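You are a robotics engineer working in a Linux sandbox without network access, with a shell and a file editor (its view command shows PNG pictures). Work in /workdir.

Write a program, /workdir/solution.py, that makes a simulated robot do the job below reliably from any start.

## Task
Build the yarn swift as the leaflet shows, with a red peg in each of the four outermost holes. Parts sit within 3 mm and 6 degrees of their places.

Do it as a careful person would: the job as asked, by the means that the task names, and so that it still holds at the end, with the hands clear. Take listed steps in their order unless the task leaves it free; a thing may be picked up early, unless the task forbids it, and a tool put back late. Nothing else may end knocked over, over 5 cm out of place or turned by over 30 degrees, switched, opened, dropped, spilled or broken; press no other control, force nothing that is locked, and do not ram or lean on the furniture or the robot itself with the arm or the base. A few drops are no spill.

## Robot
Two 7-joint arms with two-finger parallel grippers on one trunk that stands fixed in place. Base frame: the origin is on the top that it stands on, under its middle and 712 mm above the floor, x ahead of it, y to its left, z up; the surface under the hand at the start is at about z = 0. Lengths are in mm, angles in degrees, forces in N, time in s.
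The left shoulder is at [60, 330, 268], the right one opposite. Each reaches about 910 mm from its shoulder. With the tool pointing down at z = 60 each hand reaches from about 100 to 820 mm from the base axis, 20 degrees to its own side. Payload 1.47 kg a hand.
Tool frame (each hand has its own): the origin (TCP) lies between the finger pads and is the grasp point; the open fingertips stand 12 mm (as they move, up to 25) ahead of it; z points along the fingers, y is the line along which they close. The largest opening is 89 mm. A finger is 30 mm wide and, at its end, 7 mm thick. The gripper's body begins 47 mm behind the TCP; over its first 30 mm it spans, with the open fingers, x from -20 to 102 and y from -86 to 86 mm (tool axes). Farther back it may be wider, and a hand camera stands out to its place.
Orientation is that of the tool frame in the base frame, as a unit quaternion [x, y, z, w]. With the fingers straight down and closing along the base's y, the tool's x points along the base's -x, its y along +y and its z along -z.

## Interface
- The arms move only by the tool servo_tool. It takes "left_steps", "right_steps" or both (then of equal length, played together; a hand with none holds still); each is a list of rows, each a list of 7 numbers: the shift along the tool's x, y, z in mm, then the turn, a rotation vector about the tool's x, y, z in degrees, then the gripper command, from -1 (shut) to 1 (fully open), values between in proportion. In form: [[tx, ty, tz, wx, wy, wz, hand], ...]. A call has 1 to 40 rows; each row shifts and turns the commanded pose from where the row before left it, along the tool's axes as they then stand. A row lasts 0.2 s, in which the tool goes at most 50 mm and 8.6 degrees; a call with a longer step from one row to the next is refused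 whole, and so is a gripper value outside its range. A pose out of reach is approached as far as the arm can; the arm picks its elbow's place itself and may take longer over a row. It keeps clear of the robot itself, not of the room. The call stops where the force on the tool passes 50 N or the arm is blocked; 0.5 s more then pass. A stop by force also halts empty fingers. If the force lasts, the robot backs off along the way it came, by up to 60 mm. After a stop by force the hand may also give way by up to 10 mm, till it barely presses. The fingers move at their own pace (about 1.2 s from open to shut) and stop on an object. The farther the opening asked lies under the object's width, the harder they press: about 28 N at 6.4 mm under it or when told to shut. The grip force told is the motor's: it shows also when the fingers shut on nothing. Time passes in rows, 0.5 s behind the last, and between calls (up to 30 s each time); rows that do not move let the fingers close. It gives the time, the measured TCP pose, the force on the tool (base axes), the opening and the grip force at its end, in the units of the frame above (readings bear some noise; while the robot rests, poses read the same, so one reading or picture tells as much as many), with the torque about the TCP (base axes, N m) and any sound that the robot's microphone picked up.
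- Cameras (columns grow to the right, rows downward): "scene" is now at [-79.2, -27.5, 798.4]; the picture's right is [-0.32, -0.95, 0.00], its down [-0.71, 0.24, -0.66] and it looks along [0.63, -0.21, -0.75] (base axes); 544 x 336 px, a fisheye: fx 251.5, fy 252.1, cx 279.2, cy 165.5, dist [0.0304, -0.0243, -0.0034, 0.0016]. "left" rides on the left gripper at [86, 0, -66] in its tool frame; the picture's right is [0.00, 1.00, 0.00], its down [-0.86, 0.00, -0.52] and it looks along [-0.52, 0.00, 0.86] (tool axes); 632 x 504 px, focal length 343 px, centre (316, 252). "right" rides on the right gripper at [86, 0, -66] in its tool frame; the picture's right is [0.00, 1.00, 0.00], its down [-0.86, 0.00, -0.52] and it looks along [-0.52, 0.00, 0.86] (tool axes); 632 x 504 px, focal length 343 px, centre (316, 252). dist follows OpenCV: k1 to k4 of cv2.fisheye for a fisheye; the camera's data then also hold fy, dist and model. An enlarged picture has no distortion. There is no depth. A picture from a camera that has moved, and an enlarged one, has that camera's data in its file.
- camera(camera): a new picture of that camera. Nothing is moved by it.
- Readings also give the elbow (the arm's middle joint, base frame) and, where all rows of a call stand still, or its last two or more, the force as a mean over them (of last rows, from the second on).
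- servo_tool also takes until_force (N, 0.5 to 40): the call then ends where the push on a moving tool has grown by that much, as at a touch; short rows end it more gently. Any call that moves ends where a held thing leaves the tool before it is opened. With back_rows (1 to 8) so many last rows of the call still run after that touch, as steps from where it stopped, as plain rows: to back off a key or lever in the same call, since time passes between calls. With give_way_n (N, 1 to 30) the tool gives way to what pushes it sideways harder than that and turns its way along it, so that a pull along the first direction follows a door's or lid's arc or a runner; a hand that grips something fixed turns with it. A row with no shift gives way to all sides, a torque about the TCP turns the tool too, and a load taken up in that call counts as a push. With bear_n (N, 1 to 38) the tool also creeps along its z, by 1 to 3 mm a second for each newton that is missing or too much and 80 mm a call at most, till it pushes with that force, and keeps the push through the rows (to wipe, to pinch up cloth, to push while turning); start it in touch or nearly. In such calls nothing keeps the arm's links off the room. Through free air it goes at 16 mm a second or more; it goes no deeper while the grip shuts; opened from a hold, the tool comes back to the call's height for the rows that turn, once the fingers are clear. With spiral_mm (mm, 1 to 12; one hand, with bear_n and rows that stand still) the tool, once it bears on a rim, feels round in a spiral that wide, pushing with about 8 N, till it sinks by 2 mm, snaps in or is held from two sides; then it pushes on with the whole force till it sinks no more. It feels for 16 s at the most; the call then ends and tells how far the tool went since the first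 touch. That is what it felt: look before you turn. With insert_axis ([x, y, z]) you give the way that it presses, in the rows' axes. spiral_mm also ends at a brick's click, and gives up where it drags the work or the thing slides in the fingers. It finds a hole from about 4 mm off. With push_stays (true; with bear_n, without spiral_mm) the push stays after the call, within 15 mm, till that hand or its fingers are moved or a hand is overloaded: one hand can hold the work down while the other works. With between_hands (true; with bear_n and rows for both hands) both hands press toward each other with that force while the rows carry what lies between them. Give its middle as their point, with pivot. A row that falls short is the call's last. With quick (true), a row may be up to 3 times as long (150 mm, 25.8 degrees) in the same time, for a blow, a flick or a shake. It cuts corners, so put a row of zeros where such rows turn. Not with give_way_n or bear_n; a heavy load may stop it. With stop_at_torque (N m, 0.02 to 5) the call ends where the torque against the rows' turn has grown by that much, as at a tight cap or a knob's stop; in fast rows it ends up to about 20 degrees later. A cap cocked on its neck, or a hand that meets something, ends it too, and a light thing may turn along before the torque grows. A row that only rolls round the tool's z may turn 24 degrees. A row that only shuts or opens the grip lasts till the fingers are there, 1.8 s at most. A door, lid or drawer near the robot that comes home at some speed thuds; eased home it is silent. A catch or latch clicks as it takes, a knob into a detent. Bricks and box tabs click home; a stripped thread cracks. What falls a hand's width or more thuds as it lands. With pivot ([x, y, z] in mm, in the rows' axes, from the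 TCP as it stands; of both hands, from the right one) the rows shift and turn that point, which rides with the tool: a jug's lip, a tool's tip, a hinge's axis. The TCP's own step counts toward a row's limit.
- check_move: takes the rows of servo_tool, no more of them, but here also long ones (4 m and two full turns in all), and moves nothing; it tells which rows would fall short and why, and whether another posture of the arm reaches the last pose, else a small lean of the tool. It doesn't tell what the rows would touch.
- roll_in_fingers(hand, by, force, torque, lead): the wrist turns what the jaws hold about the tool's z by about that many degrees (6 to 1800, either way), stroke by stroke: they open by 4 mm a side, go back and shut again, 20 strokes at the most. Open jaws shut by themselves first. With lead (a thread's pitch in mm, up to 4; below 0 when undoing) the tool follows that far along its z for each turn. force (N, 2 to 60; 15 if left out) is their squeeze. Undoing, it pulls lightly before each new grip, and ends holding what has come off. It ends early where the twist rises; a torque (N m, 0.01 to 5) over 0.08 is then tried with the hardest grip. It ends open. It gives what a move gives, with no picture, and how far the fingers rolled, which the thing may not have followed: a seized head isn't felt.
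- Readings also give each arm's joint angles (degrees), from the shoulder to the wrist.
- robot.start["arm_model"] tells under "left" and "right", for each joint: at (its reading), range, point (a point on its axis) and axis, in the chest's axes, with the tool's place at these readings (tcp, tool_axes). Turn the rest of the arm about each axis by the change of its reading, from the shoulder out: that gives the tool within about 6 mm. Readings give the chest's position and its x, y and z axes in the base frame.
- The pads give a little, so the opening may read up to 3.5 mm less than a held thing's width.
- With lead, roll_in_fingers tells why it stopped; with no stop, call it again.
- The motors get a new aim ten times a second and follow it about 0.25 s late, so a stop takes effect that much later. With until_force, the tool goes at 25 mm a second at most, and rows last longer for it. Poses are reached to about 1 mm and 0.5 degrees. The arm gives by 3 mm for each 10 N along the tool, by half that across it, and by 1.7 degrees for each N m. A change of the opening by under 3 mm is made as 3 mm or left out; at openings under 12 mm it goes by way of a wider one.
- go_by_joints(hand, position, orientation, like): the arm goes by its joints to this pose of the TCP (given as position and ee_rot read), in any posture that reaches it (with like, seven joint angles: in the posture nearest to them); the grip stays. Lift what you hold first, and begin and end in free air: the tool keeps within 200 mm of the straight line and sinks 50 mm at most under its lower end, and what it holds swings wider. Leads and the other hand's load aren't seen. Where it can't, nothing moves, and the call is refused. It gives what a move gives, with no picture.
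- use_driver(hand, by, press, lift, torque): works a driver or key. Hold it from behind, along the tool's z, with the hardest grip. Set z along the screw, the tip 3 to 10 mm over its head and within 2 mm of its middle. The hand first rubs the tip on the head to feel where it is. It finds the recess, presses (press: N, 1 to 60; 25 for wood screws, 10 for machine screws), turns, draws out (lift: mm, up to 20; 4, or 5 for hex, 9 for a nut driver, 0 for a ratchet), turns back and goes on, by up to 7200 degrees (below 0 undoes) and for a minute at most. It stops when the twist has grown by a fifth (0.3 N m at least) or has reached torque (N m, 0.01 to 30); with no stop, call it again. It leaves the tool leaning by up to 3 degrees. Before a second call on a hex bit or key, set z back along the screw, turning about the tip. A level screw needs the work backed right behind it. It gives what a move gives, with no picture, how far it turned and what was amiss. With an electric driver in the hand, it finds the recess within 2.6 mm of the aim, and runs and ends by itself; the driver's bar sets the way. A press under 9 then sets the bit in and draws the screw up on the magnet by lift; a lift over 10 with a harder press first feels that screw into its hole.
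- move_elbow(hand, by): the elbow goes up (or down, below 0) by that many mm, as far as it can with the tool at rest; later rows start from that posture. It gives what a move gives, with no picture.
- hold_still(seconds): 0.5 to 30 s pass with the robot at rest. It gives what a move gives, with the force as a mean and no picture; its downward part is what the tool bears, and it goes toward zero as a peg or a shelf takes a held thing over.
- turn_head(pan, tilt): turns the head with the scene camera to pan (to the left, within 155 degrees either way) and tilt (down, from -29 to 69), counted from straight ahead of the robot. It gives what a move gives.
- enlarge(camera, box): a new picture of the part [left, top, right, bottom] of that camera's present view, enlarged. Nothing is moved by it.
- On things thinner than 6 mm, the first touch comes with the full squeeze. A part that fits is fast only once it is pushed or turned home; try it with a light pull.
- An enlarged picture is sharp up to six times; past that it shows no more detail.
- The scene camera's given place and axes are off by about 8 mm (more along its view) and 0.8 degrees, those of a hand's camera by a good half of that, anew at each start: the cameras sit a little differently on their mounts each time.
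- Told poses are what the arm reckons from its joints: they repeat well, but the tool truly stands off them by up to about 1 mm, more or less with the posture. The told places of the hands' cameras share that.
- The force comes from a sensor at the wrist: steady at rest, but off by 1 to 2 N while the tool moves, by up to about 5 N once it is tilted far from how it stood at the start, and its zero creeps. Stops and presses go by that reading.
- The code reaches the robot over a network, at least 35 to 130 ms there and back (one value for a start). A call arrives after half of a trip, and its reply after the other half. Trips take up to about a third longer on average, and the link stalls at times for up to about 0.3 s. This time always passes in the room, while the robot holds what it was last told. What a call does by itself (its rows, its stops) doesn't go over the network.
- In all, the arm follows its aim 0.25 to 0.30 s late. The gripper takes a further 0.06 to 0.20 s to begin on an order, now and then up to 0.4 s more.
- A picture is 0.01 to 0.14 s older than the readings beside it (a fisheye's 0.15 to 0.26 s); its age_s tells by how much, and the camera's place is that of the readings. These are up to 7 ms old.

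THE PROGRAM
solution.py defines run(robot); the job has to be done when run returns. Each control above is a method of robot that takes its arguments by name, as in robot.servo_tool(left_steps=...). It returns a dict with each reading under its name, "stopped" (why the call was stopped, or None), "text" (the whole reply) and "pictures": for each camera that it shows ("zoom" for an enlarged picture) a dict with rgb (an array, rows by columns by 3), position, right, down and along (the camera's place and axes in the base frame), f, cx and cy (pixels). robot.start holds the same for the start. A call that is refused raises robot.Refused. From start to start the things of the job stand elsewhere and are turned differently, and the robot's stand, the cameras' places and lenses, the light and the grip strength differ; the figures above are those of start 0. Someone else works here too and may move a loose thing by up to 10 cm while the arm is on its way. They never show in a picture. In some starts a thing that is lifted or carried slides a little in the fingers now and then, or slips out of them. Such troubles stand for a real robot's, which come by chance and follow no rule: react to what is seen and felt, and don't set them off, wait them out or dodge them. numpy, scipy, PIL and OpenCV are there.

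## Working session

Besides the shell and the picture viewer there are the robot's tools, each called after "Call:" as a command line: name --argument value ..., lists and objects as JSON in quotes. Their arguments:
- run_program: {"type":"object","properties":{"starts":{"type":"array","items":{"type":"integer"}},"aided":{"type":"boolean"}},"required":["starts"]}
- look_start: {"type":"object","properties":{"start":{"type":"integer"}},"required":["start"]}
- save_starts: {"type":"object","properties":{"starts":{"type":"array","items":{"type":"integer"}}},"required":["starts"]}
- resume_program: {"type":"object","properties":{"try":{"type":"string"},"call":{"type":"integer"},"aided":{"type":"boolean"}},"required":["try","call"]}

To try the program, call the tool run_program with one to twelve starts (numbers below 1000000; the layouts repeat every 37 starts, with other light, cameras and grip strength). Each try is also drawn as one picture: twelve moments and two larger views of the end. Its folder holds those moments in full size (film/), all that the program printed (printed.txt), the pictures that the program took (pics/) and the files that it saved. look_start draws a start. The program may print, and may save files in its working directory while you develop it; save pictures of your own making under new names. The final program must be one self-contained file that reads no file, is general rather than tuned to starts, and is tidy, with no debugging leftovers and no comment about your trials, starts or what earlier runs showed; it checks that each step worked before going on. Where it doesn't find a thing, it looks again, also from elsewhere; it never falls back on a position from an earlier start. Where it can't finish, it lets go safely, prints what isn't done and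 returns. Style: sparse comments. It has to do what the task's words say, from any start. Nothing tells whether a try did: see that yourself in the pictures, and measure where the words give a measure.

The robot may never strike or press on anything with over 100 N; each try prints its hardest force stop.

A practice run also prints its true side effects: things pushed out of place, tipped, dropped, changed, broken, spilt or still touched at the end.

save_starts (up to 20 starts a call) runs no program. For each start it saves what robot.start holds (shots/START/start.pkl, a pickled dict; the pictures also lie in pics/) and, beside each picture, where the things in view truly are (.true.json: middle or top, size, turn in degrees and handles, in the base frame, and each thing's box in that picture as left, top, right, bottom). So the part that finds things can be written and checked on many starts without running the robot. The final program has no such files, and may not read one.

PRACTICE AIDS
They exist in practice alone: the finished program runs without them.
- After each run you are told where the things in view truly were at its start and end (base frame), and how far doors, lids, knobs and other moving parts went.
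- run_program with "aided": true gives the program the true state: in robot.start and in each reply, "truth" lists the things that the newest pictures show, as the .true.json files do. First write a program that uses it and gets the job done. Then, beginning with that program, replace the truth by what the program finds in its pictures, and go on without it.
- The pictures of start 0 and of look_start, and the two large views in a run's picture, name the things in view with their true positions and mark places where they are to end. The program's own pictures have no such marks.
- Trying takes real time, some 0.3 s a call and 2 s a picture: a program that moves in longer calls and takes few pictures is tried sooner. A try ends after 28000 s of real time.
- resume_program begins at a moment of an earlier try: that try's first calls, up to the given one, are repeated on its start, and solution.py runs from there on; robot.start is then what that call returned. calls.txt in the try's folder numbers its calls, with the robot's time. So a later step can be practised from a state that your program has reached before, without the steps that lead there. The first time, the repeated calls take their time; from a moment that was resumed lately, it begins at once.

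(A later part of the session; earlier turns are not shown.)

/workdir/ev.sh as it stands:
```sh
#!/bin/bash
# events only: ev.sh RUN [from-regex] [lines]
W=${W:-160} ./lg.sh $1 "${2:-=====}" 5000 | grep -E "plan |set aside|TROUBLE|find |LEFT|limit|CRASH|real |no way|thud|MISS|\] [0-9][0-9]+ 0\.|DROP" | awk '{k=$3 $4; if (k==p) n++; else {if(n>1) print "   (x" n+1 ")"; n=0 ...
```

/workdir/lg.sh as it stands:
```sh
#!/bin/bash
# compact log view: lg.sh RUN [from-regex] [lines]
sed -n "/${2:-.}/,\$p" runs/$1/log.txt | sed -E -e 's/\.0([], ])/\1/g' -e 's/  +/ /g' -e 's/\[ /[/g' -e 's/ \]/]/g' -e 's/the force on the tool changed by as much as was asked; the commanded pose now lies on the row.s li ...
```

```bash
cd /workdir && for s in 8 9 15 16; do echo "=== $s"; W=170 ./ev.sh 030_start$s "=====" 34; done
```

```text
=== 8
[29 46] plan cross foot 1.6 0 24 [0. 0. 30.] [50.5 467.8 32.1 45.3 -0. -0.] [6.4 269.5 32. -6.4 -0. 0.] z 107
[37 72] MISS cross foot [7 8 9 10] 1 0.49 [-0. 0. 0. -0. 0. 0.] T [296 -48 18] 95.0/0 e[66. 35.8 -0.4]
[37 72] TROUBLE the cross foot isn't where it was seen
[52 91] MISS cross foot [11 12 13 14] 1 0.24 [5.5 -0.1 -2. 0.5 -0.1 -0.1] T [296 -48 18] 95.0/0 e[-5.7 -252. -2.3]
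[52 91] find cross foot 8 0.39 T [296 -48 18] 95.0/0 e[-3.7 1.1 1.9]
[60 106] MISS cross foot [16 18] 2 0.35 [-1.1 -0.5 -1. -0.2 0.3 0.6] T [296 -48 18] 95.0/0 e[-4.8 0.6 0.9]
[60 106] find cross foot 8 0.39 T [296 -48 18] 95.0/0 e[0.9 -0.6 12.7]
[68 115] MISS cross foot [20 22] 2 0.25 [0.3 0.7 -2.3 -1.8 -1.7 0.2] T [296 -48 18] 95.0/0 e[1.2 0.1 10.3]
[68 115] find cross foot 8 0.09 T [296 -48 18] 95.0/0 e[-3.7 1.1 1.9]
[82 128] no way [379.9 -900. 330. 180. 0. 0.] True
[82 128] MISS cross foot [23 24 25 26] 1 0.23 [-6.4 -0.2 -1.2 -0.5 0.1 0.4] T [296 -48 18] 95.0/0 e[-17.6 -252.2 -1.6]
[82 128] find cross foot 8 0.16 T [296 -48 18] 95.0/0 e[-4.2 1. 0.3]
[98 148] MISS cross foot [27 28 29 30 31] 1 0.25 [-2. 0.6 -0.7 -0.1 0.4 -0.1] T [296 -48 18] 95.0/0 e[-13.3 -251. -1.]
[98 148] find cross foot 8 0.63 T [296 -48 18] 95.0/0 e[0.4 0. -0.5]
[107 160] plan cross foot 4.5 0 24 [0. 0. 30.] [45.1 339.7 34.7 50.4 -11.4 9.7] [9.4 185.6 35.1 -9.4 2.5 14.8] z 110
[142 202] plan spindle 0 0 24 [0. 0. 50.] [59.4 383.4 82.3 0.6 -0.2 -0.1] [7.8 226.6 86.2 6.6 -0. -0.] z 132
[157 221] .servo_tool r12 LEFT THE TOOL [378.3 -193 137.6] [-0.7 0 0] 0.0
[157 221] TROUBLE r12 LEFT THE TOOL 
[173 239] MISS spindle [58 59 60 61] 1 0.15 [0.1 -1.9 -0.5 -0.5 0.1 0.] T [393 -123 50] -112.0/0 e[-138.2 122.3 48.7]
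[173 239] MISS spindle [58 59 60 61] 2 0.13 [0.6 0.5 -1.1 -0.2 0.5 0.] T [393 -123 50] -112.0/0 e[-108. -176.3 2.5]
[173 239] find spindle 12 0.71 T [393 -123 50] -112.0/0 e[-0.3 -0.5 -0.4]
[182 253] plan spindle 0 0 24 [0. 0. 30.] [31.8 391.9 82.9 13.2 0.1 -0.1] [7.6 226.4 86.6 6.9 -0. -0.] z 133
[208 282] locate spindle [78 79] 55 0.77 [-0.4 -0.1 -0.5 0.2 -0.6 -0.] T [285 -300 54] -142.0/0 e[-1.4 0.1 -0.7]
[214 289] plan collar 2.1 0 24 [0. 0. 30.] [-13.7 152.6 36.8 -49.5 11.5 9.5] [7.5 227.5 60.2 -38. 9.2 11.8] z 112
[243 326] plan plain arm 1.7 0 24 [0. 0. 30.] [71.4 278.8 32.2 18.7 -0.7 -0.1] [0.5 251.7 78.5 -46. -0. 0.] z 282
[281 374] plan teal arm 1.7 0 24 [0. 0. 30.] [-79.3 287.3 32.4 -36.9 0.3 -0.2] [12.8 258.8 78.8 31.6 -0. -0.] z 222
[313 416] plan peg 0 0 24 [0. 0. 45.] [-45.8 279.4 85.8 0.8 -0.1 -0.] [23.1 372.4 133.7 6.4 0. -0.] z 206
[347 468] MISS peg [148 149] 1 0.14 [3.9 -6.3 1. 1. 1.9 -0.2] T [411 -165 92] 58.0/24 e[-5.6 -24.8 10.5]
[347 468] TROUBLE the peg isn't where it was put
[362 485] MISS peg [150 151 152 153] 5 0.25 [3.4 -231.4 0.9 -0.9 0.2 89.8] T [345 -530 53] -90.0/0 e[-174.7 114.5 48.7]
[362 485] find peg 8 0.56 T [411 -165 93] 58.0/24 e[-7.2 -7.4 -19.3]
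[370 498] MISS peg [155 157] 2 0.31 [1.2 1.3 0.4 -1.7 5. -0.4] T [411 -165 93] 58.0/24 e[-6. -6. -18.8]
[370 498] find peg 8 0.48 T [411 -165 93] 58.0/24 e[-3.6 0.9 -14.2]
[378 507] MISS peg [159 161] 2 0.20 [0.1 -5.2 1.4 1.8 -0.1 -0.5] T [411 -165 93] 58.0/24 e[-3.5 -4.3 -12.8]
=== 9
[53 92] plan cross foot 6.5 0 7 [0. 0. 30.] [16.2 330.4 32.3 73.2 -0.2 -0.8] [-4.3 269. 32.3 4.2 -0. -0.] z 107
[82 131] plan spindle 0 0 24 [0. 0. 50.] [55.2 341.4 83.3 4.8 0.2 0.2] [-5. 225.7 86.6 5.1 -0. -0.] z 133
[114 166] plan collar 0 0 24 [0. 0. 30.] [39.1 237. 34.5 5.3 1.4 -1.1] [-5.1 225.9 57.9 5.1 -0. 0.] z 64
[146 205] plan plain arm 1.6 0 24 [26. 15. 30.] [67.3 232.8 32.7 22.8 -0.1 0.2] [-10.6 257. 78.8 -34.3 -0. 0.] z 283
[175 246] plan teal arm 1.8 0 24 [0. 0. 30.] [-79.2 357.3 33.2 -27.5 -0.1 -0.1] [1.9 253.2 79.3 43.3 -0. -0.] z 173
[210 290] plan peg 0 0 24 [0. 0. 45.] [-52.1 317. 86.1 -7.9 0.1 -1.1] [16. 354.7 134.2 -0.8 -0. -0.] z 206
[243 343] plan peg 0.5 0 24 [0. 0. 45.] [-41.3 378.8 86. -3.7 0.2 -0.8] [-21.8 365.7 131.9 -7.7 -0. -0.] z 151
   (x4)
[346 497] .servo_tool None thud [168.2 -465.8 158.7] [0.4 1.2 -1.1] 21.3
[348 497] TROUBLE the swift isn't as it was seen
[379 529] MISS collar [177 178 179 180] 1 0.53 [-1.3 -0.9 -2.1 -0. -0.1 0.] T [283 -351 41] -120.0/0 e[-0.4 -0.4 -0.2]
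[379 529] MISS peg [177 178 179 180] 1 0.08 [0.1 0.6 0. 0.9 -0.4 0.] T [245 -175 17] -76.0/89 e[157.6 -59. 89.2]
[379 529] MISS peg [177 178 179 180] 1 0.12 [2.6 -3.5 -1.7 -0.3 -1.4 -0.] T [337 -535 17] 49.0/89 e[64.2 61.9 83.6]
   (x4)
[379 529] find peg 8 0.82 T [245 -175 17] -76.0/89 e[-0.3 0.3 0.3]
[379 529] MISS peg [177 178 179 180] 7 0.29 [102.2 -416.2 -47.5 1.3 -0.9 40.6] T [256 -581 53] -98.0/0 e[3.2 -80. -0.]
[379 529] find peg 8 0.80 T [337 -535 17] 49.0/89 e[0.3 -0. -0.3]
[379 529] MISS peg [177 178 179 180] 7 0.29 [102.3 -416.2 -47.5 1.4 -0.9 40.6] T [256 -581 53] -98.0/0 e[3.2 -80. 0.1]
[379 529] find peg 8 0.74 T [123 -427 13] -107.0/84 e[-0.2 -0.5 -0.2]
[387 548] no plan peg 160 0 0.0
[387 548] no plan peg 160 32 0.0
[388 548] plan peg 1.8 0 24 [0. 0. 30.] [37.7 264.7 33.4 -22.9 -0.6 -1.5] [30.5 334.4 245.4 -5.5 -2.5 0.2] z 63
[415 596] plan peg 0.2 0 24 [0. 0. 30.] [31.4 280.7 291. -51.4 -0. 0.] [17.4 345.5 134. -43. -0. 0.] z 321
[456 659] no plan peg 84 0 0.0
[456 659] no plan peg 84 0 0.0
[457 659] plan peg 10.3 0 7 [0. 0. 30.] [-36.5 352.6 32.3 -1.7 -0. -1.] [30.5 316.4 245.5 -5.5 2.9 -0.3] z 107
[484 706] plan peg 1.8 0 24 [0. 0. 30.] [31.4 280.7 291. -81.4 -0. 0.] [-21.8 367.6 134.1 -53. -0. 0.] z 321
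[522 769] no plan peg 0 0 0.0
[522 769] no plan peg 0 0 0.0
   (x3)
[522 769] set aside peg
[522 769] no plan peg 0 0 0.0
[523 769] plan peg 2.4 0 24 [0. 0. 45.] [-52.1 318.1 86.4 -7.9 1.6 14.5] [42. 145. 133.5 -12.2 3.2 14.7] z 206
[561 826] no plan peg 0 0 0.0
=== 15
[29 46] plan cross foot 1.5 0 24 [0. 0. 30.] [54.2 516.4 32. 21.5 0.3 0.2] [16.7 279.5 32.1 -16.6 -0. 0.] z 107
[58 97] plan spindle 0 0 24 [0. 0. 50.] [63. 426.9 82.9 -2.9 0.4 0.] [19.7 238.5 86.3 -4.4 -0. 0.] z 133
[87 130] plan collar 0 0 24 [0. 0. 30.] [30.5 355.6 33.9 27.8 0.2 0.1] [19.6 238.6 56.8 25.6 -0. -0.] z 84
[116 166] plan plain arm 1.8 0 24 [0. 0. 30.] [74.4 369. 32.5 3.5 -0.4 0.1] [11.8 257.8 78.1 -56.6 -0. 0.] z 172
[175 203] no plan teal arm 108 105 97.0
[175 203] no plan teal arm 108 0 0.0
   (x5)
[175 203] set aside teal arm
[184 203] plan teal arm 7.1 16 24 [15. -26. 30.] [-60.4 181.5 36.9 -29.4 15.3 25.8] [-67.7 363.3 31.3 67.8 -27.8 11.3] z 142
[199 243] .servo_tool r4 LEFT THE TOOL [167.6 -520 142.1] [-0.2 0 0.1] 0.0
[199 243] TROUBLE r4 LEFT THE TOOL 
[215 264] MISS teal arm [69 70 71 72] 1 0.19 [-5.6 3.5 1.4 -0.3 0.2 -0.] T [165 -472 15] -90.0/0 e[-6.1 4.8 30.7]
[215 264] MISS teal arm [69 70 71 72] 1 0.13 [1.4 -0.2 -0.4 0.5 -0.3 0.4] T [165 -472 15] -90.0/0 e[121. 222.3 45.4]
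[215 264] find teal arm 8 0.95 T [165 -472 15] -90.0/0 e[-0.4 0.2 -0.3]
[231 264] plan teal arm 7.2 21 24 [0. 0. 30.] [-60. 208.8 32.7 149.9 0.5 -0.3] [15. 203.9 78.8 30. -0. -0.] z 173
[260 318] plan peg 0 0 24 [0. 0. 45.] [-37.6 246.1 86.3 -7.4 0.1 -0.1] [29.9 395.1 133.5 0.1 -0. -0.] z 206
[296 371] plan peg 0 0 24 [0. 0. 40.] [30.1 395.1 131.8 15.2 -0.2 0.8] [30. 393.4 133.4 15.2 -0. -0.] z 172
[325 413] .servo_tool None thud [401.2 -132.2 194.1] [-0.2 0.1 -0.6] 32.9
[327 413] MISS peg [119 120] 1 0.20 [-4.3 2.5 -0.6 0.5 0.4 -0.3] T [345 -335 17] 15.0/89 e[48.1 209.9 85.]
[327 413] TROUBLE the peg isn't where it was put
[342 430] MISS peg [121 122 123 124] 5 0.26 [-235.5 -5.3 -0.6 1.5 -0.3 89.9] T [324 -341 16] 8.0/89 e[-151.9 -24.7 84.1]
[342 430] find peg 8 0.85 T [324 -341 16] 8.0/89 e[0.3 0.3 0.2]
[342 430] no plan peg 4 0 0.0
[342 430] no plan peg 4 0 0.0
   (x3)
[342 430] set aside peg
[343 430] plan peg 16.6 0 7 [30. -52. 45.] [-10.4 277.6 37.8 112.9 1.1 0.5] [-63.7 214.3 38.9 -26.2 0.1 -0.] z 103
[371 475] no plan peg 126 0 0.0
[371 475] no plan peg 126 7 0.0
[372 475] plan peg 2.7 0 24 [0. 0. 30.] [-69.7 274.4 33.1 -20.3 -0.7 -1.8] [30.3 334.4 245.5 -5.3 -0. 0.] z 63
[399 521] plan peg 2.1 0 24 [0. 0. 30.] [31.4 280.7 291. 23.6 6. -13.7] [31. 394. 133.7 16.4 4.2 -14.4] z 321
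   (x5)
[563 756] real 1054 cpu 93 pictures 225
=== 16
[29 45] plan cross foot 1.5 0 24 [0. 0. 30.] [49.8 468.3 31. 39.7 -0.7 0.5] [-4.4 268.1 33. 4.3 -0. -0.] z 106
[44 80] .servo_tool r4 LEFT THE TOOL [368.7 1.1 107.3] [0 -0.1 0] 0.0
[44 80] TROUBLE r4 LEFT THE TOOL 
[60 99] MISS cross foot [13 14 15 16] 1 0.35 [1.9 -6.6 -0.2 1.3 0.3 -0.2] T [363 -14 18] -90.0/0 e[0.7 -8.7 29.5]
[60 99] MISS cross foot [13 14 15 16] 1 0.35 [-9.7 0.2 -1.4 0.6 -0.1 0.] T [363 -14 18] -90.0/0 e[-88.2 -336.1 -0.8]
[60 99] find cross foot 8 0.90 T [363 -14 18] -90.0/0 e[-0.6 -0.3 -0.6]
[61 99] plan cross foot 1.5 0 24 [0. 0. 30.] [49.9 469.4 31.3 39.9 -0.6 0.4] [-4.4 268.2 33. 4.3 -0. -0.] z 106
[90 142] plan spindle 0 0 24 [0. 0. 50.] [55.2 340.5 82.7 4.7 0.2 0.3] [-4.8 225.4 86.2 5. 0. 0.] z 153
[122 177] plan collar 0 0 24 [0. 0. 30.] [38.6 312.8 34.3 6.7 -0.1 -0.3] [-5. 224.8 57. 4.9 -0. 0.] z 64
[151 214] plan plain arm 1.6 0 24 [0. 0. 30.] [68.4 276.4 32.1 22.4 -0.3 0.5] [-10.6 255.7 77.7 -34.5 -0. 0.] z 222
[183 255] plan teal arm 1.6 0 24 [0. 0. 30.] [-80.7 355.2 33.1 -0.4 6.9 -0.9] [1.8 252.8 78.6 42.9 -0. -0.] z 173
[215 297] plan peg 0 0 24 [0. 0. 45.] [-52.1 316.2 86.9 7. -0.3 0.1] [15.7 355.7 133.4 14.1 -0. -0.] z 207
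[254 352] plan peg 0 0 24 [0. 0. 40.] [17. 355.2 132.5 30. -0.6 0.9] [16.7 352.5 133.1 30.3 -0. -0.] z 172
   (x3)
[327 446] MISS peg [149 150] 1 0.24 [1.9 -1.3 2.2 -1. -2.7 0.4] T [269 -84 17] 142.0/89 e[138.3 -153.2 83.3]
[327 446] TROUBLE the peg isn't where it was put
[342 463] MISS peg [151 152 153 154] 5 0.16 [6.1 0.5 -1.1 0. 0.9 -0.] T [345 -580 53] -90.0/0 e[58.2 112.3 47.]
[342 463] find peg 8 0.82 T [345 -580 53] -90.0/0 e[-48.7 472.3 -36.8]
[342 463] no plan peg 150 0 0.0
[342 463] no plan peg 150 0 0.0
[343 463] plan peg 4 0 24 [0. 0. 30.] [43.6 350.3 31.8 4.5 0. -0.2] [30.4 334.4 245.5 -5.4 -1.3 0.1] z 62
[370 516] plan peg 0.5 0 24 [0. 0. 30.] [31.4 280.7 291. -66.4 -0. 0.] [15.4 357.9 134.4 -62.2 -0. 0.] z 321
   (x6)
[567 793] real 1104 cpu 74 pictures 257
```

```bash
cd /workdir && cat dev/p.py dev/q.py dev/v.py dev/common.py dev/mkstate.py dev/x_k.py
```

```text
exec(open('/workdir/dev/common.py').read())
R=load(sys.argv[1]); last=None
for r in R[int(sys.argv[2]):int(sys.argv[3])]:
    if r['truth'] is last or r['truth']==last: continue
    last=r['truth']
    print(r['id'],'%.0f'%r['readings']['t'],' | '.join('%s %s %s/%s'%(t['name'].replace('swift','').strip()[:2],','.join('%d'%x for x in t['centre']),int(t['yaw']),t['tilt']) for t in r['truth'] if t['name'] in('swift peg','teal swift arm','plain swift arm','swift spindle')))
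# q.py RUN...: true state before and after each peg release
exec(open('/workdir/dev/common.py').read())
import re
for run in sys.argv[1:]:
    R=load(run); L=open(f'/workdir/runs/{run}/log.txt').read().splitlines(); last=None; n=0
    for l in L:
        m=re.search(r'locate peg \[(\d+)',l)
        if m: last=int(m[1])
        if ' started ' in l and n<5:
            n+=1
            a,b=R[last],R[last+2]; tool=a['tool'][:3,3]
            def s(r):
                T=[t for t in r['truth'] if t['name']=='swift peg']; T=sorted(T,key=lambda t:norm(np.array(t['centre'])-tool+(0,0,33)))[:1]
                return ' '.join('%s %s %s/%s'%(t['name'].replace('swift','').strip()[:2],','.join('%d'%x for x in t['centre']),int(t['yaw']),t['tilt']) for t in T+[t for t in r['truth'] if 'swift arm' in t['name']])
            print(run[4:],last,re.sub(' +',' ',l[l.index('False')+5:].split(']')[0]),'|',s(a),'->',s(b))
# v.py RUN scale id id ... : views with the beliefs recorded at the next view drawn in (suffix ! for no overlay)
exec(open('/workdir/dev/common.py').read())
R=load(sys.argv[1]); sc=float(sys.argv[2]); ims=[]
for a in sys.argv[3:]:
    i=int(a.rstrip('!')); r=R[i]; v=mkview(r)
    n=next((x for x in R[i+1:] if x['pic']['f']<400),R[-1])
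    items=[] if a.endswith('!') else [(SHAPES[k],P) for k,P in n['parts'] if P is not None]
    items=[(s,P,[so.moved(Q) for t,Q in items if Q is not P for so in t.solids]) for s,P in items]
    im=overlay(v,items,sc); cv2.putText(im,str(i),(5,18),0,.6,(255,255,0),2); ims.append(im)
save(ims,cols=min(len(ims),int(1950/(632*sc))))
import glob,pickle,sys,time,os
src=''.join(open(f).read() for f in sorted(glob.glob('/workdir/src/[a-y]_*.py')))
open('/tmp/all.py','w').write(src)
exec(compile(src,'/tmp/all.py','exec'))
def note(*a): print(*a)
np.set_printoptions(precision=2,suppress=True,linewidth=170)
def overlay(view,items,scale=2,crop=None):
    im=cv2.resize(view.rgb,None,fx=scale,fy=scale,interpolation=cv2.INTER_CUBIC)
    for it in items:
        shape,pose=it[:2]; others=it[2] if len(it)>2 else ()
        _,px,_,_=view.outline(shape,pose,others)
        for u in px:
            cv2.circle(im,tuple(int(round(v*16)) for v in ((u+.5)*scale-.5)),14,(255,0,255),-1,cv2.LINE_AA,4)
    if crop is not None: im=im[int(crop[1]*scale):int(crop[3]*scale),int(crop[0]*scale):int(crop[2]*scale)]
    return im
def save(ims,name='/workdir/pics/a.png',cols=2):
    h=max(i.shape[0] for i in ims);w=max(i.shape[1] for i in ims)
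    M=np.zeros((h*((len(ims)+cols-1)//cols),w*cols,3),'u1')
    for k,i in enumerate(ims): M[k//cols*h:k//cols*h+i.shape[0],k%cols*w:k%cols*w+i.shape[1]]=i
    cv2.imwrite(name,M[...,::-1])
SHAPES={'cross foot':CROSS_FOOT,'collar':COLLAR,'plain arm':PLAIN_ARM,'teal arm':TEAL_ARM,'peg':PEG,'spindle':SPINDLE,'bottom foot':BOTTOM_FOOT}
def moved(a, b): return np.r_[b[:3, 3] - a[:3, 3], untwist(b @ inv(a))[3:]]
def truth(*a): return ''
def load(run):
    f=open(glob.glob(f'/workdir/runs/{run}/views.pkl')[0],'rb'); R=[]
    try:
        while 1: R.append(pickle.load(f))
    except EOFError: pass
    return R
def mkview(r,mount=None):
    v=View(dict(r['pic'],rgb=cv2.imdecode(r['png'],1)),r['mount'] if mount is None else mount,r['tool'][:3,3],r['opening']); v.id=r['id']; return v
class FakeRobot:
    start=pickle.load(open('/workdir/shots/1/start.pkl','rb'))
    class Refused(Exception): pass
    def check_move(s,**k): return dict(text='every row is in reach')
def mkjob(r):
    rob=FakeRobot(); j=Job(rob); rd=dict(r['readings']); j.arm=Arm(rob,r['arm'],rd); j.idle=Arm(rob,'left' if r['arm']=='right' else 'right',rd)
    j.arm.mount_error[:]=r['mount']; j.board=r['board']; j.tint=r['tint']; j.furnish()
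    if hasattr(j,'list_parts'): j.list_parts()
    else: j.parts=[Part(n,SHAPES[n]) for n,_ in r['parts']]
    for p,(n,P) in zip(j.parts,r['parts']): p.pose=P
    if r['held'] is not None: j.held=j.parts[r['held']]; j.in_hand=r['in_hand']
    return j
import collections
def why(j,f):
    """run f and tally which solid blocked which caller"""
    global is_clear
    old=is_clear; C=collections.Counter(); od=Solid.distance; last=[0]
    def dist(s,p): last[0]=s; return od(s,p)
    def spy(*a):
        ok=old(*a)
        if not ok:
            fr=sys._getframe(1); s=last[0]
            C[(fr.f_code.co_name,fr.f_lineno,str(s.pose[:3,3].round()),str(s.half.round()))]+=1
        return ok
    is_clear=spy; Solid.distance=dist; t=time.time(); r=f(); is_clear=old; Solid.distance=od
    for k,n in C.most_common(6): print('   ',n,*k)
    print('    %.1fs'%(time.time()-t),flush=True); return r
# mkstate.py RUN view_id -> dev/state.py : python text that restores the job's beliefs as recorded at that view
exec(open('/workdir/dev/common.py').read())
r=load(sys.argv[1])[int(sys.argv[2])]
L=lambda a: None if a is None else np.asarray(a).tolist()
st=dict(arm=r['arm'],mount=L(r['mount']),board=L(r['board']),tint=L(r['tint']),parts=[L(p) for _,p in r['parts']],held=r['held'],in_hand=L(r['in_hand']))
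open('/workdir/dev/state.py','w').write('''

_ST = %r
def restore(robot):
    j = Job(robot); rd = dict(robot.start); s = _ST
    j.arm = Arm(robot, s['arm'], rd); j.idle = Arm(robot, 'left' if s['arm'] == 'right' else 'right', rd)
    j.arm.mount_error[:] = s['mount']; j.board = np.array(s['board']); j.tint = np.array(s['tint']); j.furnish(); j.list_parts()
    j.parked = j.idle.pose
    for p, P in zip(j.parts, s['parts']): p.pose = None if P is None else np.array(P)
    j.arm.grip_command = j.arm.opening / 44.5 - 1
    if s['held'] is not None:
        j.held = j.parts[s['held']]; j.in_hand = np.array(s['in_hand']); j.width = j.arm.opening; j.arm.grip_command = -1.0
    return j
''' % st)

def run(robot):
    j = restore(robot); arm = j.arm; part = j.held
    seat = min(j.holes, key=lambda h: norm(h.pose[:3, 3] - part.centre))
    seat = seat.turned(turn(z=heading((inv(seat.pose) @ part.pose)[:, 0])))
    robot.turn_head(pan=-30, tilt=58)
    def state():
        T = robot.camera(camera='scene')['truth']
        return ' | '.join('%s %s %s/%s' % (t['name'].replace('swift', '').strip()[:2], ','.join('%d' % x for x in t['centre']), int(t['yaw']), t['tilt']) for t in T if t['name'] in ('swift peg', 'plain swift arm', 'swift bottom foot') and t['centre'][1] > -500), sum(t['name'] == 'swift peg' and t['centre'][2] > 90 for t in T)
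    j.align(seat); start = arm.pose; rng = np.random.default_rng(0); R = seat.base.pose[:3, :3]; n0 = state()[1]
    for k in range(40):
        off = R @ (rng.uniform(-0.8, 0.8), rng.uniform(-0.6, 0.6), 0)
        path = [shift(*off + R[:, 0] * 1.6 * (-1) ** i - (3 + d) * UP) @ start for i, d in enumerate(np.arange(0, 6, 0.4))]
        path = [shift(*off) @ start] + path + [shift(*off - 9.5 * UP) @ start, shift(*off - 18.7 * UP) @ start]
        for way in (path, path[::-1]):
            arm.readings.pop('heard', None)
            t = arm.move(way, stride=1.5, touch=5)
            s, n = state()
            note(k, t, s)
            if n < n0:
                print('kick', k, way is path, s); return
    print('no kick')
```

```bash
cd /workdir && W=200 ./lg.sh 030_start8 "313 416. plan peg" 45 | grep -v "swift bottom"; python dev/p.py 030_start8 136 152
```

```text
[313 416] plan peg 0 0 24 [0. 0. 45.] [-45.8 279.4 85.8 0.8 -0.1 -0.] [23.1 372.4 133.7 6.4 0. -0.] z 206
[318 423] locate peg [132 133] 1 0.93 [0.3 0.3 -0.2 0.2 -0. -0.] T [255 -530 53] -90.0/0 e[0.1 0. -0.4]
[321 427] locate peg [132 133 134 135] 1 0.95 [-0. -0.1 0.1 -0. 0. 0.] T [255 -530 53] -90.0/0 e[0. -0.1 -0.2]
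[323 431] shut 21.1 22 [0.3 0.5 0.3 0.1 0.1 -0.]
[326 433] locate peg [136 137] 1 0.94 [-0.1 -0.2 0.2 -0.2 0.5 -0.] T [255 -530 98] -90.0/0 e[0.2 -0.4 -0.1]
[330 440] locate peg [138 139] 1 0.92 [-0. 0.1 0.1 0.2 0.2 0.] T [402 -184 146] -16.0/1 e[0.2 0.6 0.]
[330 440] swift plain arm 2 0.93 [0.6 -0.1 -0.1 -0.1 0. 0.1] T [285 -300 61] 135.0/0 e[-0.3 -0.3 -0.4]
[330 440] swift teal arm 1 0.91 [0.2 0.1 -0.1 0.1 -0.1 0.] T [285 -299 61] 44.0/1 e[-0.2 -0.6 -0.7]
[330 440] align [0.4 -0.9 -26.7] 0.4
[333 444] locate peg [140 141] 1 0.91 [-0.1 -0.1 -0.2 -0.1 -0.1 0.] T [402 -184 119] -16.0/0 e[0.4 -0.2 0.2]
[333 444] swift plain arm 2 0.91 [0.2 0.3 0.2 -0. -0.1 0.] T [285 -300 61] 135.0/0 e[-0.2 -0.3 -0.4]
[333 444] swift teal arm 1 0.88 [0.1 0.2 -0.1 0.1 -0.1 -0.] T [285 -299 61] 44.0/1 e[0. -0.4 -0.7]
[333 444] align [0.4 0.4 0.] 0.3
[337 460] locate peg [142 143] 1 0.95 [0.1 0. -0. 0.1 -0.2 -0.] T [402 -184 110] -16.0/0 e[0.2 -0.4 0.5]
[337 460] swift plain arm 2 0.83 [0. 0.2 0.2 0. 0. -0.1] T [285 -300 61] 135.0/0 e[-0.4 -0.4 -0.2]
[337 460] swift teal arm 1 0.82 [0. 0.2 -0. 0.1 0. -0.] T [285 -299 61] 44.0/1 e[-0.2 -0.4 -0.6]
[337 460] started False [-0.4 0.4 10.7] [-0.4 0.6 10.1 -0.3 -0. 0.3]
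[340 463] locate peg [144 145] 1 0.92 [0. 0. 0.1 0.1 -0. -0.] T [402 -184 100] -16.0/0 e[0.7 -0.1 0.1]
[340 463] swift plain arm 2 0.89 [-0. -0.2 -0.2 -0. 0.1 0.] T [285 -300 61] 135.0/0 e[-0.3 -0.3 -0.7]
[340 463] swift teal arm 1 0.87 [-0. 0. -0. 0.1 0.1 -0.] T [285 -299 61] 44.0/1 e[-0.1 -0.2 -1.1]
[340 463] lowered False [0.4 0.3 0.1] [-0.2 0.3 0.1 -0.3 -0.1 0.3]
[340 463] straighten [-1.4 -1. -0.] 0.00
[343 465] locate peg [146 147] 1 0.95 [0.3 0.2 0.1 0.3 -0.4 0.] T [401 -185 101] -16.0/1 e[0.4 0.2 -0.3]
[343 465] swift plain arm 2 0.86 [-0.4 -0.3 0. 0.1 -0.1 0.1] T [284 -300 61] 135.0/0 e[0.1 -1. -0.5]
[343 465] swift teal arm 1 0.84 [-0.2 0.1 -0. 0. 0.1 -0.1] T [284 -300 61] 44.0/1 e[0.2 0.2 -1.]
[343 465] straighten [-0.3 -0.7 -0.] 0.00
[347 468] swift plain arm 3 0.43 [1.7 1.8 -0.3 -0.3 0.5 0.9] T [286 -298 61] 136.0/0 e[0.4 -0.3 -0.]
[347 468] swift teal arm 2 0.28 [0. -0. -0. -1.5 2. 1.1] T [286 -298 62] 46.0/5 e[-1.3 -1. -1.2]
[347 468] MISS peg [148 149] 1 0.14 [3.9 -6.3 1. 1. 1.9 -0.2] T [411 -165 92] 58.0/24 e[-5.6 -24.8 10.5]
[347 468] TROUBLE the peg isn't where it was put
[362 485] board 0.88 [0. 0.1 0. 0. 0. 0.]
[362 485] locate bottom foot [150 151 152 153] 1 0.91 [0.1 0.2 0.2 0.1 0.1 -0.] 
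[362 485] locate cross foot [150 151 152 153] 1 0.81 [0.3 0.3 0.5 0. -0.1 -0.2] T [284 -299 18] 0.0/0 e[0.3 -0.6 -0.2]
[362 485] locate spindle [150 151 152 153] 1 0.72 [3. 3.6 -0.7 -0.2 0.8 0.] T [286 -298 54] -146.0/4 e[0.9 1.6 -0.3]
[362 485] locate collar [150 151 152 153] 1 0.58 [1.1 1.2 -0.6 0.1 -0. -0.] T [285 -299 41] 23.0/0 e[0.3 0.1 -0.3]
[362 485] locate plain arm [150 151 152 153] 1 0.93 [1.4 1.9 -0.5 -0.1 -0.1 1.3] T [286 -298 61] 136.0/0 e[0.1 -0.2 -0.3]
[362 485] locate teal arm [150 151 152 153] 1 0.84 [1.5 1.2 0.8 -4.3 3. 1.5] T [286 -298 62] 46.0/5 e[0.2 0.3 -0.3]
[362 485] locate peg [150 151 152 153] 1 0.93 [-0. 0. 0.3 -0. 0.1 -0.] T [345 -530 53] -90.0/0 e[-0.1 -0.1 -0.1]
[362 485] locate peg [150 151 152 153] 1 0.98 [-0.1 0.1 0. -0. 0.2 -0.] T [255 -615 53] -90.0/0 e[-0.1 -0. -0.1]
136 433 sp 284,-300,54 -146/0 | pl 285,-300,61 135/0 | te 285,-299,61 44/1 | pe 255,-530,98 -90/0 | pe 255,-615,53 -90/0 | pe 345,-530,53 -90/0
138 440 pl 285,-300,61 135/0 | te 285,-299,61 44/1 | pe 402,-184,146 -16/1 | pe 255,-615,53 -90/0 | pe 345,-530,53 -90/0
140 444 pl 285,-300,61 135/0 | te 285,-299,61 44/1 | pe 402,-184,119 -16/0 | pe 255,-615,53 -90/0 | pe 345,-530,53 -90/0
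142 460 pl 285,-300,61 135/0 | te 285,-299,61 44/1 | pe 402,-184,110 -16/0 | pe 255,-615,53 -90/0 | pe 345,-530,53 -90/0
144 463 sp 284,-300,54 -146/0 | pl 285,-300,61 135/0 | te 285,-299,61 44/1 | pe 402,-184,100 -16/0 | pe 345,-530,53 -90/0
146 465 sp 284,-300,54 -146/1 | pl 284,-300,61 135/0 | te 284,-300,61 44/1 | pe 401,-185,101 -16/1 | pe 345,-530,53 -90/0
148 468 sp 286,-298,54 -146/4 | pl 286,-298,61 136/0 | te 286,-298,62 46/5 | pe 411,-165,92 58/24 | pe 255,-615,53 -90/0 | pe 345,-530,53 -90/0 | pe 345,-615,53 -90/0
150 476 sp 286,-298,54 -146/4 | pl 286,-298,61 136/0 | te 286,-298,62 46/5 | pe 411,-165,93 58/24
151 479 sp 286,-298,54 -146/4 | pl 286,-298,61 136/0 | te 286,-298,62 46/5 | pe 411,-165,93 58/24 | pe 345,-530,53 -90/0
```

```bash
cd /workdir && W=200 ./lg.sh 030_start15 "260 318. plan peg" 70 | grep -v "swift bottom"
```

```text
[260 318] plan peg 0 0 24 [0. 0. 45.] [-37.6 246.1 86.3 -7.4 0.1 -0.1] [29.9 395.1 133.5 0.1 -0. -0.] z 206
[265 325] locate peg [87 88] 1 0.94 [0.1 0.3 -0.4 0.1 0.2 0.] T [255 -480 53] -90.0/0 e[0.3 0.4 -0.1]
[268 328] locate peg [87 88 89 90] 1 0.95 [-0.2 -0. -0.2 -0. -0. -0.] T [255 -480 53] -90.0/0 e[0. 0.4 -0.2]
[270 333] shut 21.3 22 [0.3 -0.3 0.1 0.2 -0.1 -0.1]
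[273 335] locate peg [91 92] 1 0.95 [-0.3 -0.3 -0.1 -0.1 0.4 0.] T [255 -480 98] -90.0/0 e[-0.4 0.7 -0.3]
[277 342] locate peg [93 94] 1 0.92 [0. 0.1 0.1 0.1 0.2 -0.] T [403 -134 145] -15.0/0 e[-0.1 0.6 -0.5]
[277 342] swift plain arm 2 0.95 [0.1 -0. 0.1 -0.2 0.2 0.1] T [286 -250 61] 135.0/0 e[-0.8 0. -0.6]
[277 342] swift teal arm 1 0.93 [-0.1 0.1 -0.1 -0.1 -0.1 -0.1] T [286 -250 61] -135.0/1 e[-0.4 0.2 -0.6]
[277 342] align [-0.3 0.2 -25.1] 0.2
[280 345] locate peg [95 96] 1 0.95 [0.1 0.1 -0. 0.1 -0.1 -0.] T [402 -134 120] -15.0/0 e[0.3 0.9 -0.6]
[280 345] swift plain arm 2 0.96 [0. -0. 0. 0. -0. -0.] T [286 -250 61] 135.0/0 e[-0.8 -0. -0.8]
[280 345] swift teal arm 1 0.96 [-0. -0.1 -0.1 0. 0.1 0.] T [286 -250 61] -135.0/1 e[-0.3 0. -0.9]
[280 345] align [0.3 -0.5 -0.3] 0.2
[284 362] locate peg [97 98] 1 0.96 [0. 0. 0. 0.1 -0.2 -0.] T [402 -133 107] -15.0/0 e[0.1 0. 0.]
[284 362] swift plain arm 2 0.94 [0.1 0.3 0.3 -0. -0. 0.2] T [286 -250 61] 135.0/0 e[-0.9 -0. -0.5]
[284 362] swift teal arm 1 0.96 [0. -0.1 -0. 0.2 0.2 0.] T [286 -250 61] -135.0/1 e[-0.4 -0. -0.6]
[284 362] started False [0.5 0. 9.] [0.2 0. 6.6 -0. -0.4 -0.2]
[287 364] locate peg [99 100] 1 0.97 [-0. -0. -0. -0. 0. -0.] T [402 -133 100] -15.0/0 e[0.3 0. -0.1]
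[287 364] swift plain arm 2 0.92 [0. -0.2 -0. 0.1 -0.1 0.] T [286 -250 61] 135.0/0 e[-0.8 -0. -0.6]
[287 364] swift teal arm 1 0.94 [-0.1 -0. -0.1 0.1 0.1 -0.] T [286 -250 61] -135.0/1 e[-0.4 0. -0.8]
[287 364] lowered False [0.2 0. -0.] [0.2 -0.2 -0.3 -0. -0.3 -0.2]
[287 364] straighten [-1.3 -0.2 0.] 0.00
[290 366] locate peg [101 102] 1 0.96 [0.1 -0.1 0.1 -0.2 -0. 0.] T [401 -133 100] -15.0/1 e[0.2 0.1 0.2]
[290 366] swift plain arm 2 0.90 [-0.3 -0.1 0.1 -0. -0.1 0.3] T [286 -250 61] 135.0/0 e[-1.2 -0.4 -0.6]
[290 366] swift teal arm 1 0.94 [-0. -0. -0.1 0.1 0.1 0.] T [286 -250 61] -135.0/1 e[-0.9 -0.4 -0.9]
[290 366] straighten [-0.2 -0.7 -0.] 0.00
[294 370] swift plain arm 3 0.90 [-0.5 -0.1 -0.3 -0.6 0.5 -0.2] T [286 -250 61] 135.0/0 e[-1.6 -0.3 -0.6]
[294 370] swift teal arm 2 0.91 [-0.2 -0. 0.3 -0.1 0. -0.1] T [286 -250 61] -135.0/1 e[-1.4 -0.3 -0.6]
[294 370] locate peg [103 104] 1 0.96 [0.5 0.2 0.9 -0.3 0.2 0.4] T [402 -133 99] -15.0/1 e[-0.3 0.7 -0.2]
[295 371] ===== peg
[296 371] plan peg 0 0 24 [0. 0. 40.] [30.1 395.1 131.8 15.2 -0.2 0.8] [30. 393.4 133.4 15.2 -0. -0.] z 172
[301 376] locate peg [105 106] 1 0.98 [-0.2 -0.1 -0.3 -0.1 -0.1 0.] T [402 -133 99] -15.0/1 e[-0.5 0.6 -0.5]
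[304 379] locate peg [105 106 107 108] 1 0.98 [0. -0.1 -0.1 0.1 -0.1 0.] T [402 -133 99] -15.0/1 e[-0.5 0.5 -0.6]
[306 383] shut 21.3 22 [0.3 -0.5 0.4 0. -0. -0.1]
[309 385] locate peg [109 110] 1 0.91 [-0.1 0.3 0.2 0.4 0.5 -0.] T [402 -132 138] -15.0/1 e[-0.1 -0. 0.4]
[313 387] locate peg [111 112] 1 0.91 [-0.1 -0.1 -0.1 -0. -0. -0.] T [401 -134 146] -15.0/0 e[-0.3 0.5 -0.5]
[313 387] swift plain arm 2 0.95 [0.3 0.7 0.2 0.6 -0.7 0.1] T [286 -250 61] 135.0/0 e[-1.1 0.1 -0.4]
[313 387] swift teal arm 1 0.94 [0.3 -0.3 -0.1 -0.1 -0. 0.2] T [286 -250 61] -134.0/1 e[-0.6 -0.2 -0.5]
[313 387] align [0.1 0.8 -26.] 0.5
[316 391] locate peg [113 114] 1 0.93 [0. 0. -0. -0. -0. -0.] T [401 -133 119] -14.0/0 e[0. 0.9 0.2]
[316 391] swift plain arm 2 0.97 [-0. 0.1 0.1 0.1 0. -0.1] T [286 -250 61] 135.0/0 e[-1.3 0.4 -0.5]
[316 391] swift teal arm 1 0.96 [0.1 -0.1 -0. -0.1 -0.1 0.1] T [286 -250 61] -134.0/1 e[-0.7 -0. -0.6]
[316 391] align [-0.4 0.1 0.2] 0.2
[320 407] locate peg [115 116] 1 0.98 [0.1 0. -0. 0.1 -0.2 0.] T [401 -133 107] -14.0/0 e[0. 0.6 -0.1]
[320 407] swift plain arm 2 0.96 [-0. 0.1 -0. 0.1 -0. -0.1] T [286 -250 61] 135.0/0 e[-1.3 0.6 -0.5]
[320 407] swift teal arm 1 0.94 [-0.1 -0.1 -0. -0.1 0. 0.] T [286 -250 61] -135.0/1 e[-0.7 0. -0.6]
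[320 407] started False [-0.1 -0.3 8.4] [-0.1 -0.1 6.5 -0.3 0. 0.2]
[323 409] locate peg [117 118] 1 0.97 [-0.1 -0.1 -0.1 0. 0. 0.] T [402 -133 101] -14.0/0 e[-0.8 0.4 -0.4]
[323 409] swift plain arm 2 0.92 [-0. -0.1 0. 0. 0.1 -0.1] T [286 -250 61] 135.0/0 e[-1.3 0.4 -0.4]
[323 409] swift teal arm 1 0.95 [-0. 0. -0. 0. -0. -0.] T [286 -250 61] -135.0/1 e[-0.8 -0.1 -0.6]
[323 409] lowered False [0.3 -0.1 0.8] [0.1 -0.2 0.2 -0.3 -0. 0.3]
[323 409] straighten [-0.8 -0.3 -0.] 0.00
[325 413] .servo_tool None thud [401.2 -132.2 194.1] [-0.2 0.1 -0.6] 32.9
[327 413] swift plain arm 3 0.63 [0.7 1.2 -0.1 0.5 -0.4 2.] T [286 -249 61] 137.0/0 e[-0.6 0.6 -0.3]
[327 413] swift teal arm 2 0.53 [0.2 0.5 -0.2 -0.4 -0.2 -0.1] T [286 -249 61] -133.0/0 e[0.2 0.6 -0.6]
[327 413] MISS peg [119 120] 1 0.20 [-4.3 2.5 -0.6 0.5 0.4 -0.3] T [345 -335 17] 15.0/89 e[48.1 209.9 85.]
[327 413] TROUBLE the peg isn't where it was put
[342 430] board 0.86 [0.1 -0.1 0. 0. 0. -0.]
[342 430] locate bottom foot [121 122 123 124] 1 0.88 [-0.1 0.3 -0. 0.2 0. -0.4] 
```

```bash
cd /workdir && W=170 ./lg.sh 030_start16 "215 297. plan peg" 120 | grep -E "plan|align|started|lowered|straighten|servo|TROUBLE|MISS" | head -30; python dev/p.py 030_start16 140 152; echo; W=170 ./lg.sh 030_start9 "210 290. plan peg" 150 | grep -E "plan|align|started|lowered|straighten|servo|TROUBLE|MISS" | head -32 | tail -14;  python dev/p.py 030_start9 168 178
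```

```text
[215 297] plan peg 0 0 24 [0. 0. 45.] [-52.1 316.2 86.9 7. -0.3 0.1] [15.7 355.7 133.4 14.1 -0. -0.] z 207
[232 320] align [-0.4 -0. -23.6] 0.3
[235 323] align [0.3 0.9 0.1] 0.3
[238 326] align [-0.1 -0.2 -0.1] 0.3
[242 342] started False [0.3 0. 10.] [0. 0.1 7.3 -0.2 -0.3 -0.]
[245 345] lowered False [0.3 -0.1 0.2] [0.2 -0.3 0.2 -0.1 -0.3 -0.]
[245 345] straighten [-2. 0.9 -0.] 0.00
[248 347] straighten [-0.2 -0.4 -0.] 0.00
[254 352] plan peg 0 0 24 [0. 0. 40.] [17. 355.2 132.5 30. -0.6 0.9] [16.7 352.5 133.1 30.3 -0. -0.] z 172
[271 368] align [0.3 0.4 -25.5] 0.2
[274 372] align [-0.5 0.3 0.1] 0.2
[278 388] started False [0.1 0. 8.9] [0. 0.2 7.4 -0.3 -0.1 0.1]
[281 391] lowered False [0.2 -0.1 0.3] [0.2 -0.1 -0.2 -0.3 -0.1 0.1]
[281 391] straighten [1.1 -5.5 0.] 0.00
[284 393] straighten [0.5 -0.6 -0.] 0.00
[290 398] plan peg 0.3 0 24 [0. 0. 40.] [16. 354.2 132. 44.5 -0.5 0.8] [15.9 352.6 133.7 44.6 -0. -0.] z 172
[307 415] align [0.5 0.5 -25.8] 0.4
[310 418] align [-0.5 -0.6 0.3] 0.4
[313 420] align [0.5 0.1 -0.7] 0.5
[317 438] started False [-0.7 0.1 10.4] [-1. 0. 10. 0.1 -0.4 -0.5]
[320 441] lowered False [0.2 -0.5 0.4] [-1.2 -0.2 -0.1 0.1 -0.3 -0.6]
[320 441] straighten [1.1 -0.7 0.] 0.00
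[323 443] straighten [-0.2 -0.8 0.] 0.00
[327 446] MISS peg [149 150] 1 0.24 [1.9 -1.3 2.2 -1. -2.7 0.4] T [269 -84 17] 142.0/89 e[138.3 -153.2 83.3]
[327 446] TROUBLE the peg isn't where it was put
140 418 pl 285,-350,61 136/0 | te 285,-350,61 -135/1 | pe 401,-232,119 -19/0
141 420 pl 285,-350,61 136/0 | te 285,-350,61 -135/1 | pe 400,-233,120 -20/0
143 438 pl 285,-350,61 136/0 | te 285,-350,61 -134/1 | pe 400,-233,111 -19/0
145 441 pl 285,-350,61 136/0 | te 285,-351,61 -134/1 | pe 400,-233,100 -19/0
147 443 pl 285,-350,61 136/0 | te 285,-350,61 -135/1 | pe 401,-233,100 -19/0
149 446 sp 285,-348,54 -147/2 | pl 285,-348,61 133/0 | te 285,-348,61 -137/1 | pe 269,-84,17 142/89 | pe 255,-665,53 -90/0
151 454 sp 285,-348,54 -147/2 | pl 285,-348,61 133/0 | te 285,-348,61 -137/1 | pe 297,-107,17 -41/89

[309 440] started False [0.3 -0.8 11.7] [-0.1 -0.2 11. -0.7 -0.5 -0.3]
[312 444] lowered False [-0.3 0. 0.1] [0.2 0.2 -0.3 -0.3 -0.2 -0.2]
[312 444] straighten [1.5 1.9 0.] 0.00
[315 446] straighten [0. -0.4 0.] 0.00
[321 452] plan peg 1.9 0 24 [0. 0. 45.] [-49.6 439.7 85.9 4.6 -1.7 15.1] [-51.4 173.7 134.3 6. -1.6 14.9] z 131
[338 474] align [0.4 0.8 -25.] 0.7
[341 478] align [0. 0.5 0.3] 0.6
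[345 493] started False [6.4 -5.5 15.2] [2. -0.8 12.8 -6. -5.5 0.]
[346 497] .servo_tool None thud [168.2 -465.8 158.7] [0.4 1.2 -1.1] 21.3
[348 497] TROUBLE the swift isn't as it was seen
[354 501] align [0. 0.2 -25.5] 0.2
[357 504] align [-0.1 0.5 -0.2] 0.8
[358 508] .servo_tool r15 TOUCH [255 -580.4 81.1] [0.1 1.5 -0.7] 21.3
[360 508] lowered True [0.3 -0.3 1.3] [0.1 -0.1 -0.2 -0.6 -0.4 0.5]
168 497 pl 282,-352,61 139/0 | te 282,-353,61 -131/0 | pe 123,-427,13 -107/84 | pe 245,-175,17 -76/89 | pe 171,-470,131 -99/7
169 501 sp 282,-352,54 -155/4 | pl 282,-352,61 139/0 | te 282,-353,61 -131/0 | pe 123,-427,13 -107/84 | pe 337,-535,17 49/89 | pe 256,-581,98 -99/1
171 504 sp 282,-352,54 -155/4 | pl 282,-352,61 139/0 | te 282,-353,61 -131/0 | pe 123,-427,13 -107/84 | pe 337,-535,17 49/89 | pe 255,-581,72 -98/1
173 508 sp 282,-352,54 -155/4 | pl 282,-352,61 139/0 | te 282,-353,61 -131/0 | pe 123,-427,13 -107/84 | pe 245,-175,17 -76/89 | pe 337,-535,17 49/89 | pe 256,-581,53 -98/1
175 512 sp 282,-352,54 -154/4 | pl 282,-352,61 139/0 | te 282,-353,61 -131/0 | pe 123,-427,13 -107/84 | pe 337,-535,17 49/89 | pe 256,-581,53 -98/0
177 520 sp 282,-352,54 -154/4 | pl 282,-352,61 139/0 | te 282,-353,61 -131/0 | pe 123,-427,13 -107/84 | pe 337,-535,17 49/89 | pe 256,-581,53 -98/0
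```

```bash
cd /workdir && python dev/v.py 030_start8 1 147! 148! 149! 155! 157! 161!
```

```text
(no output)
```

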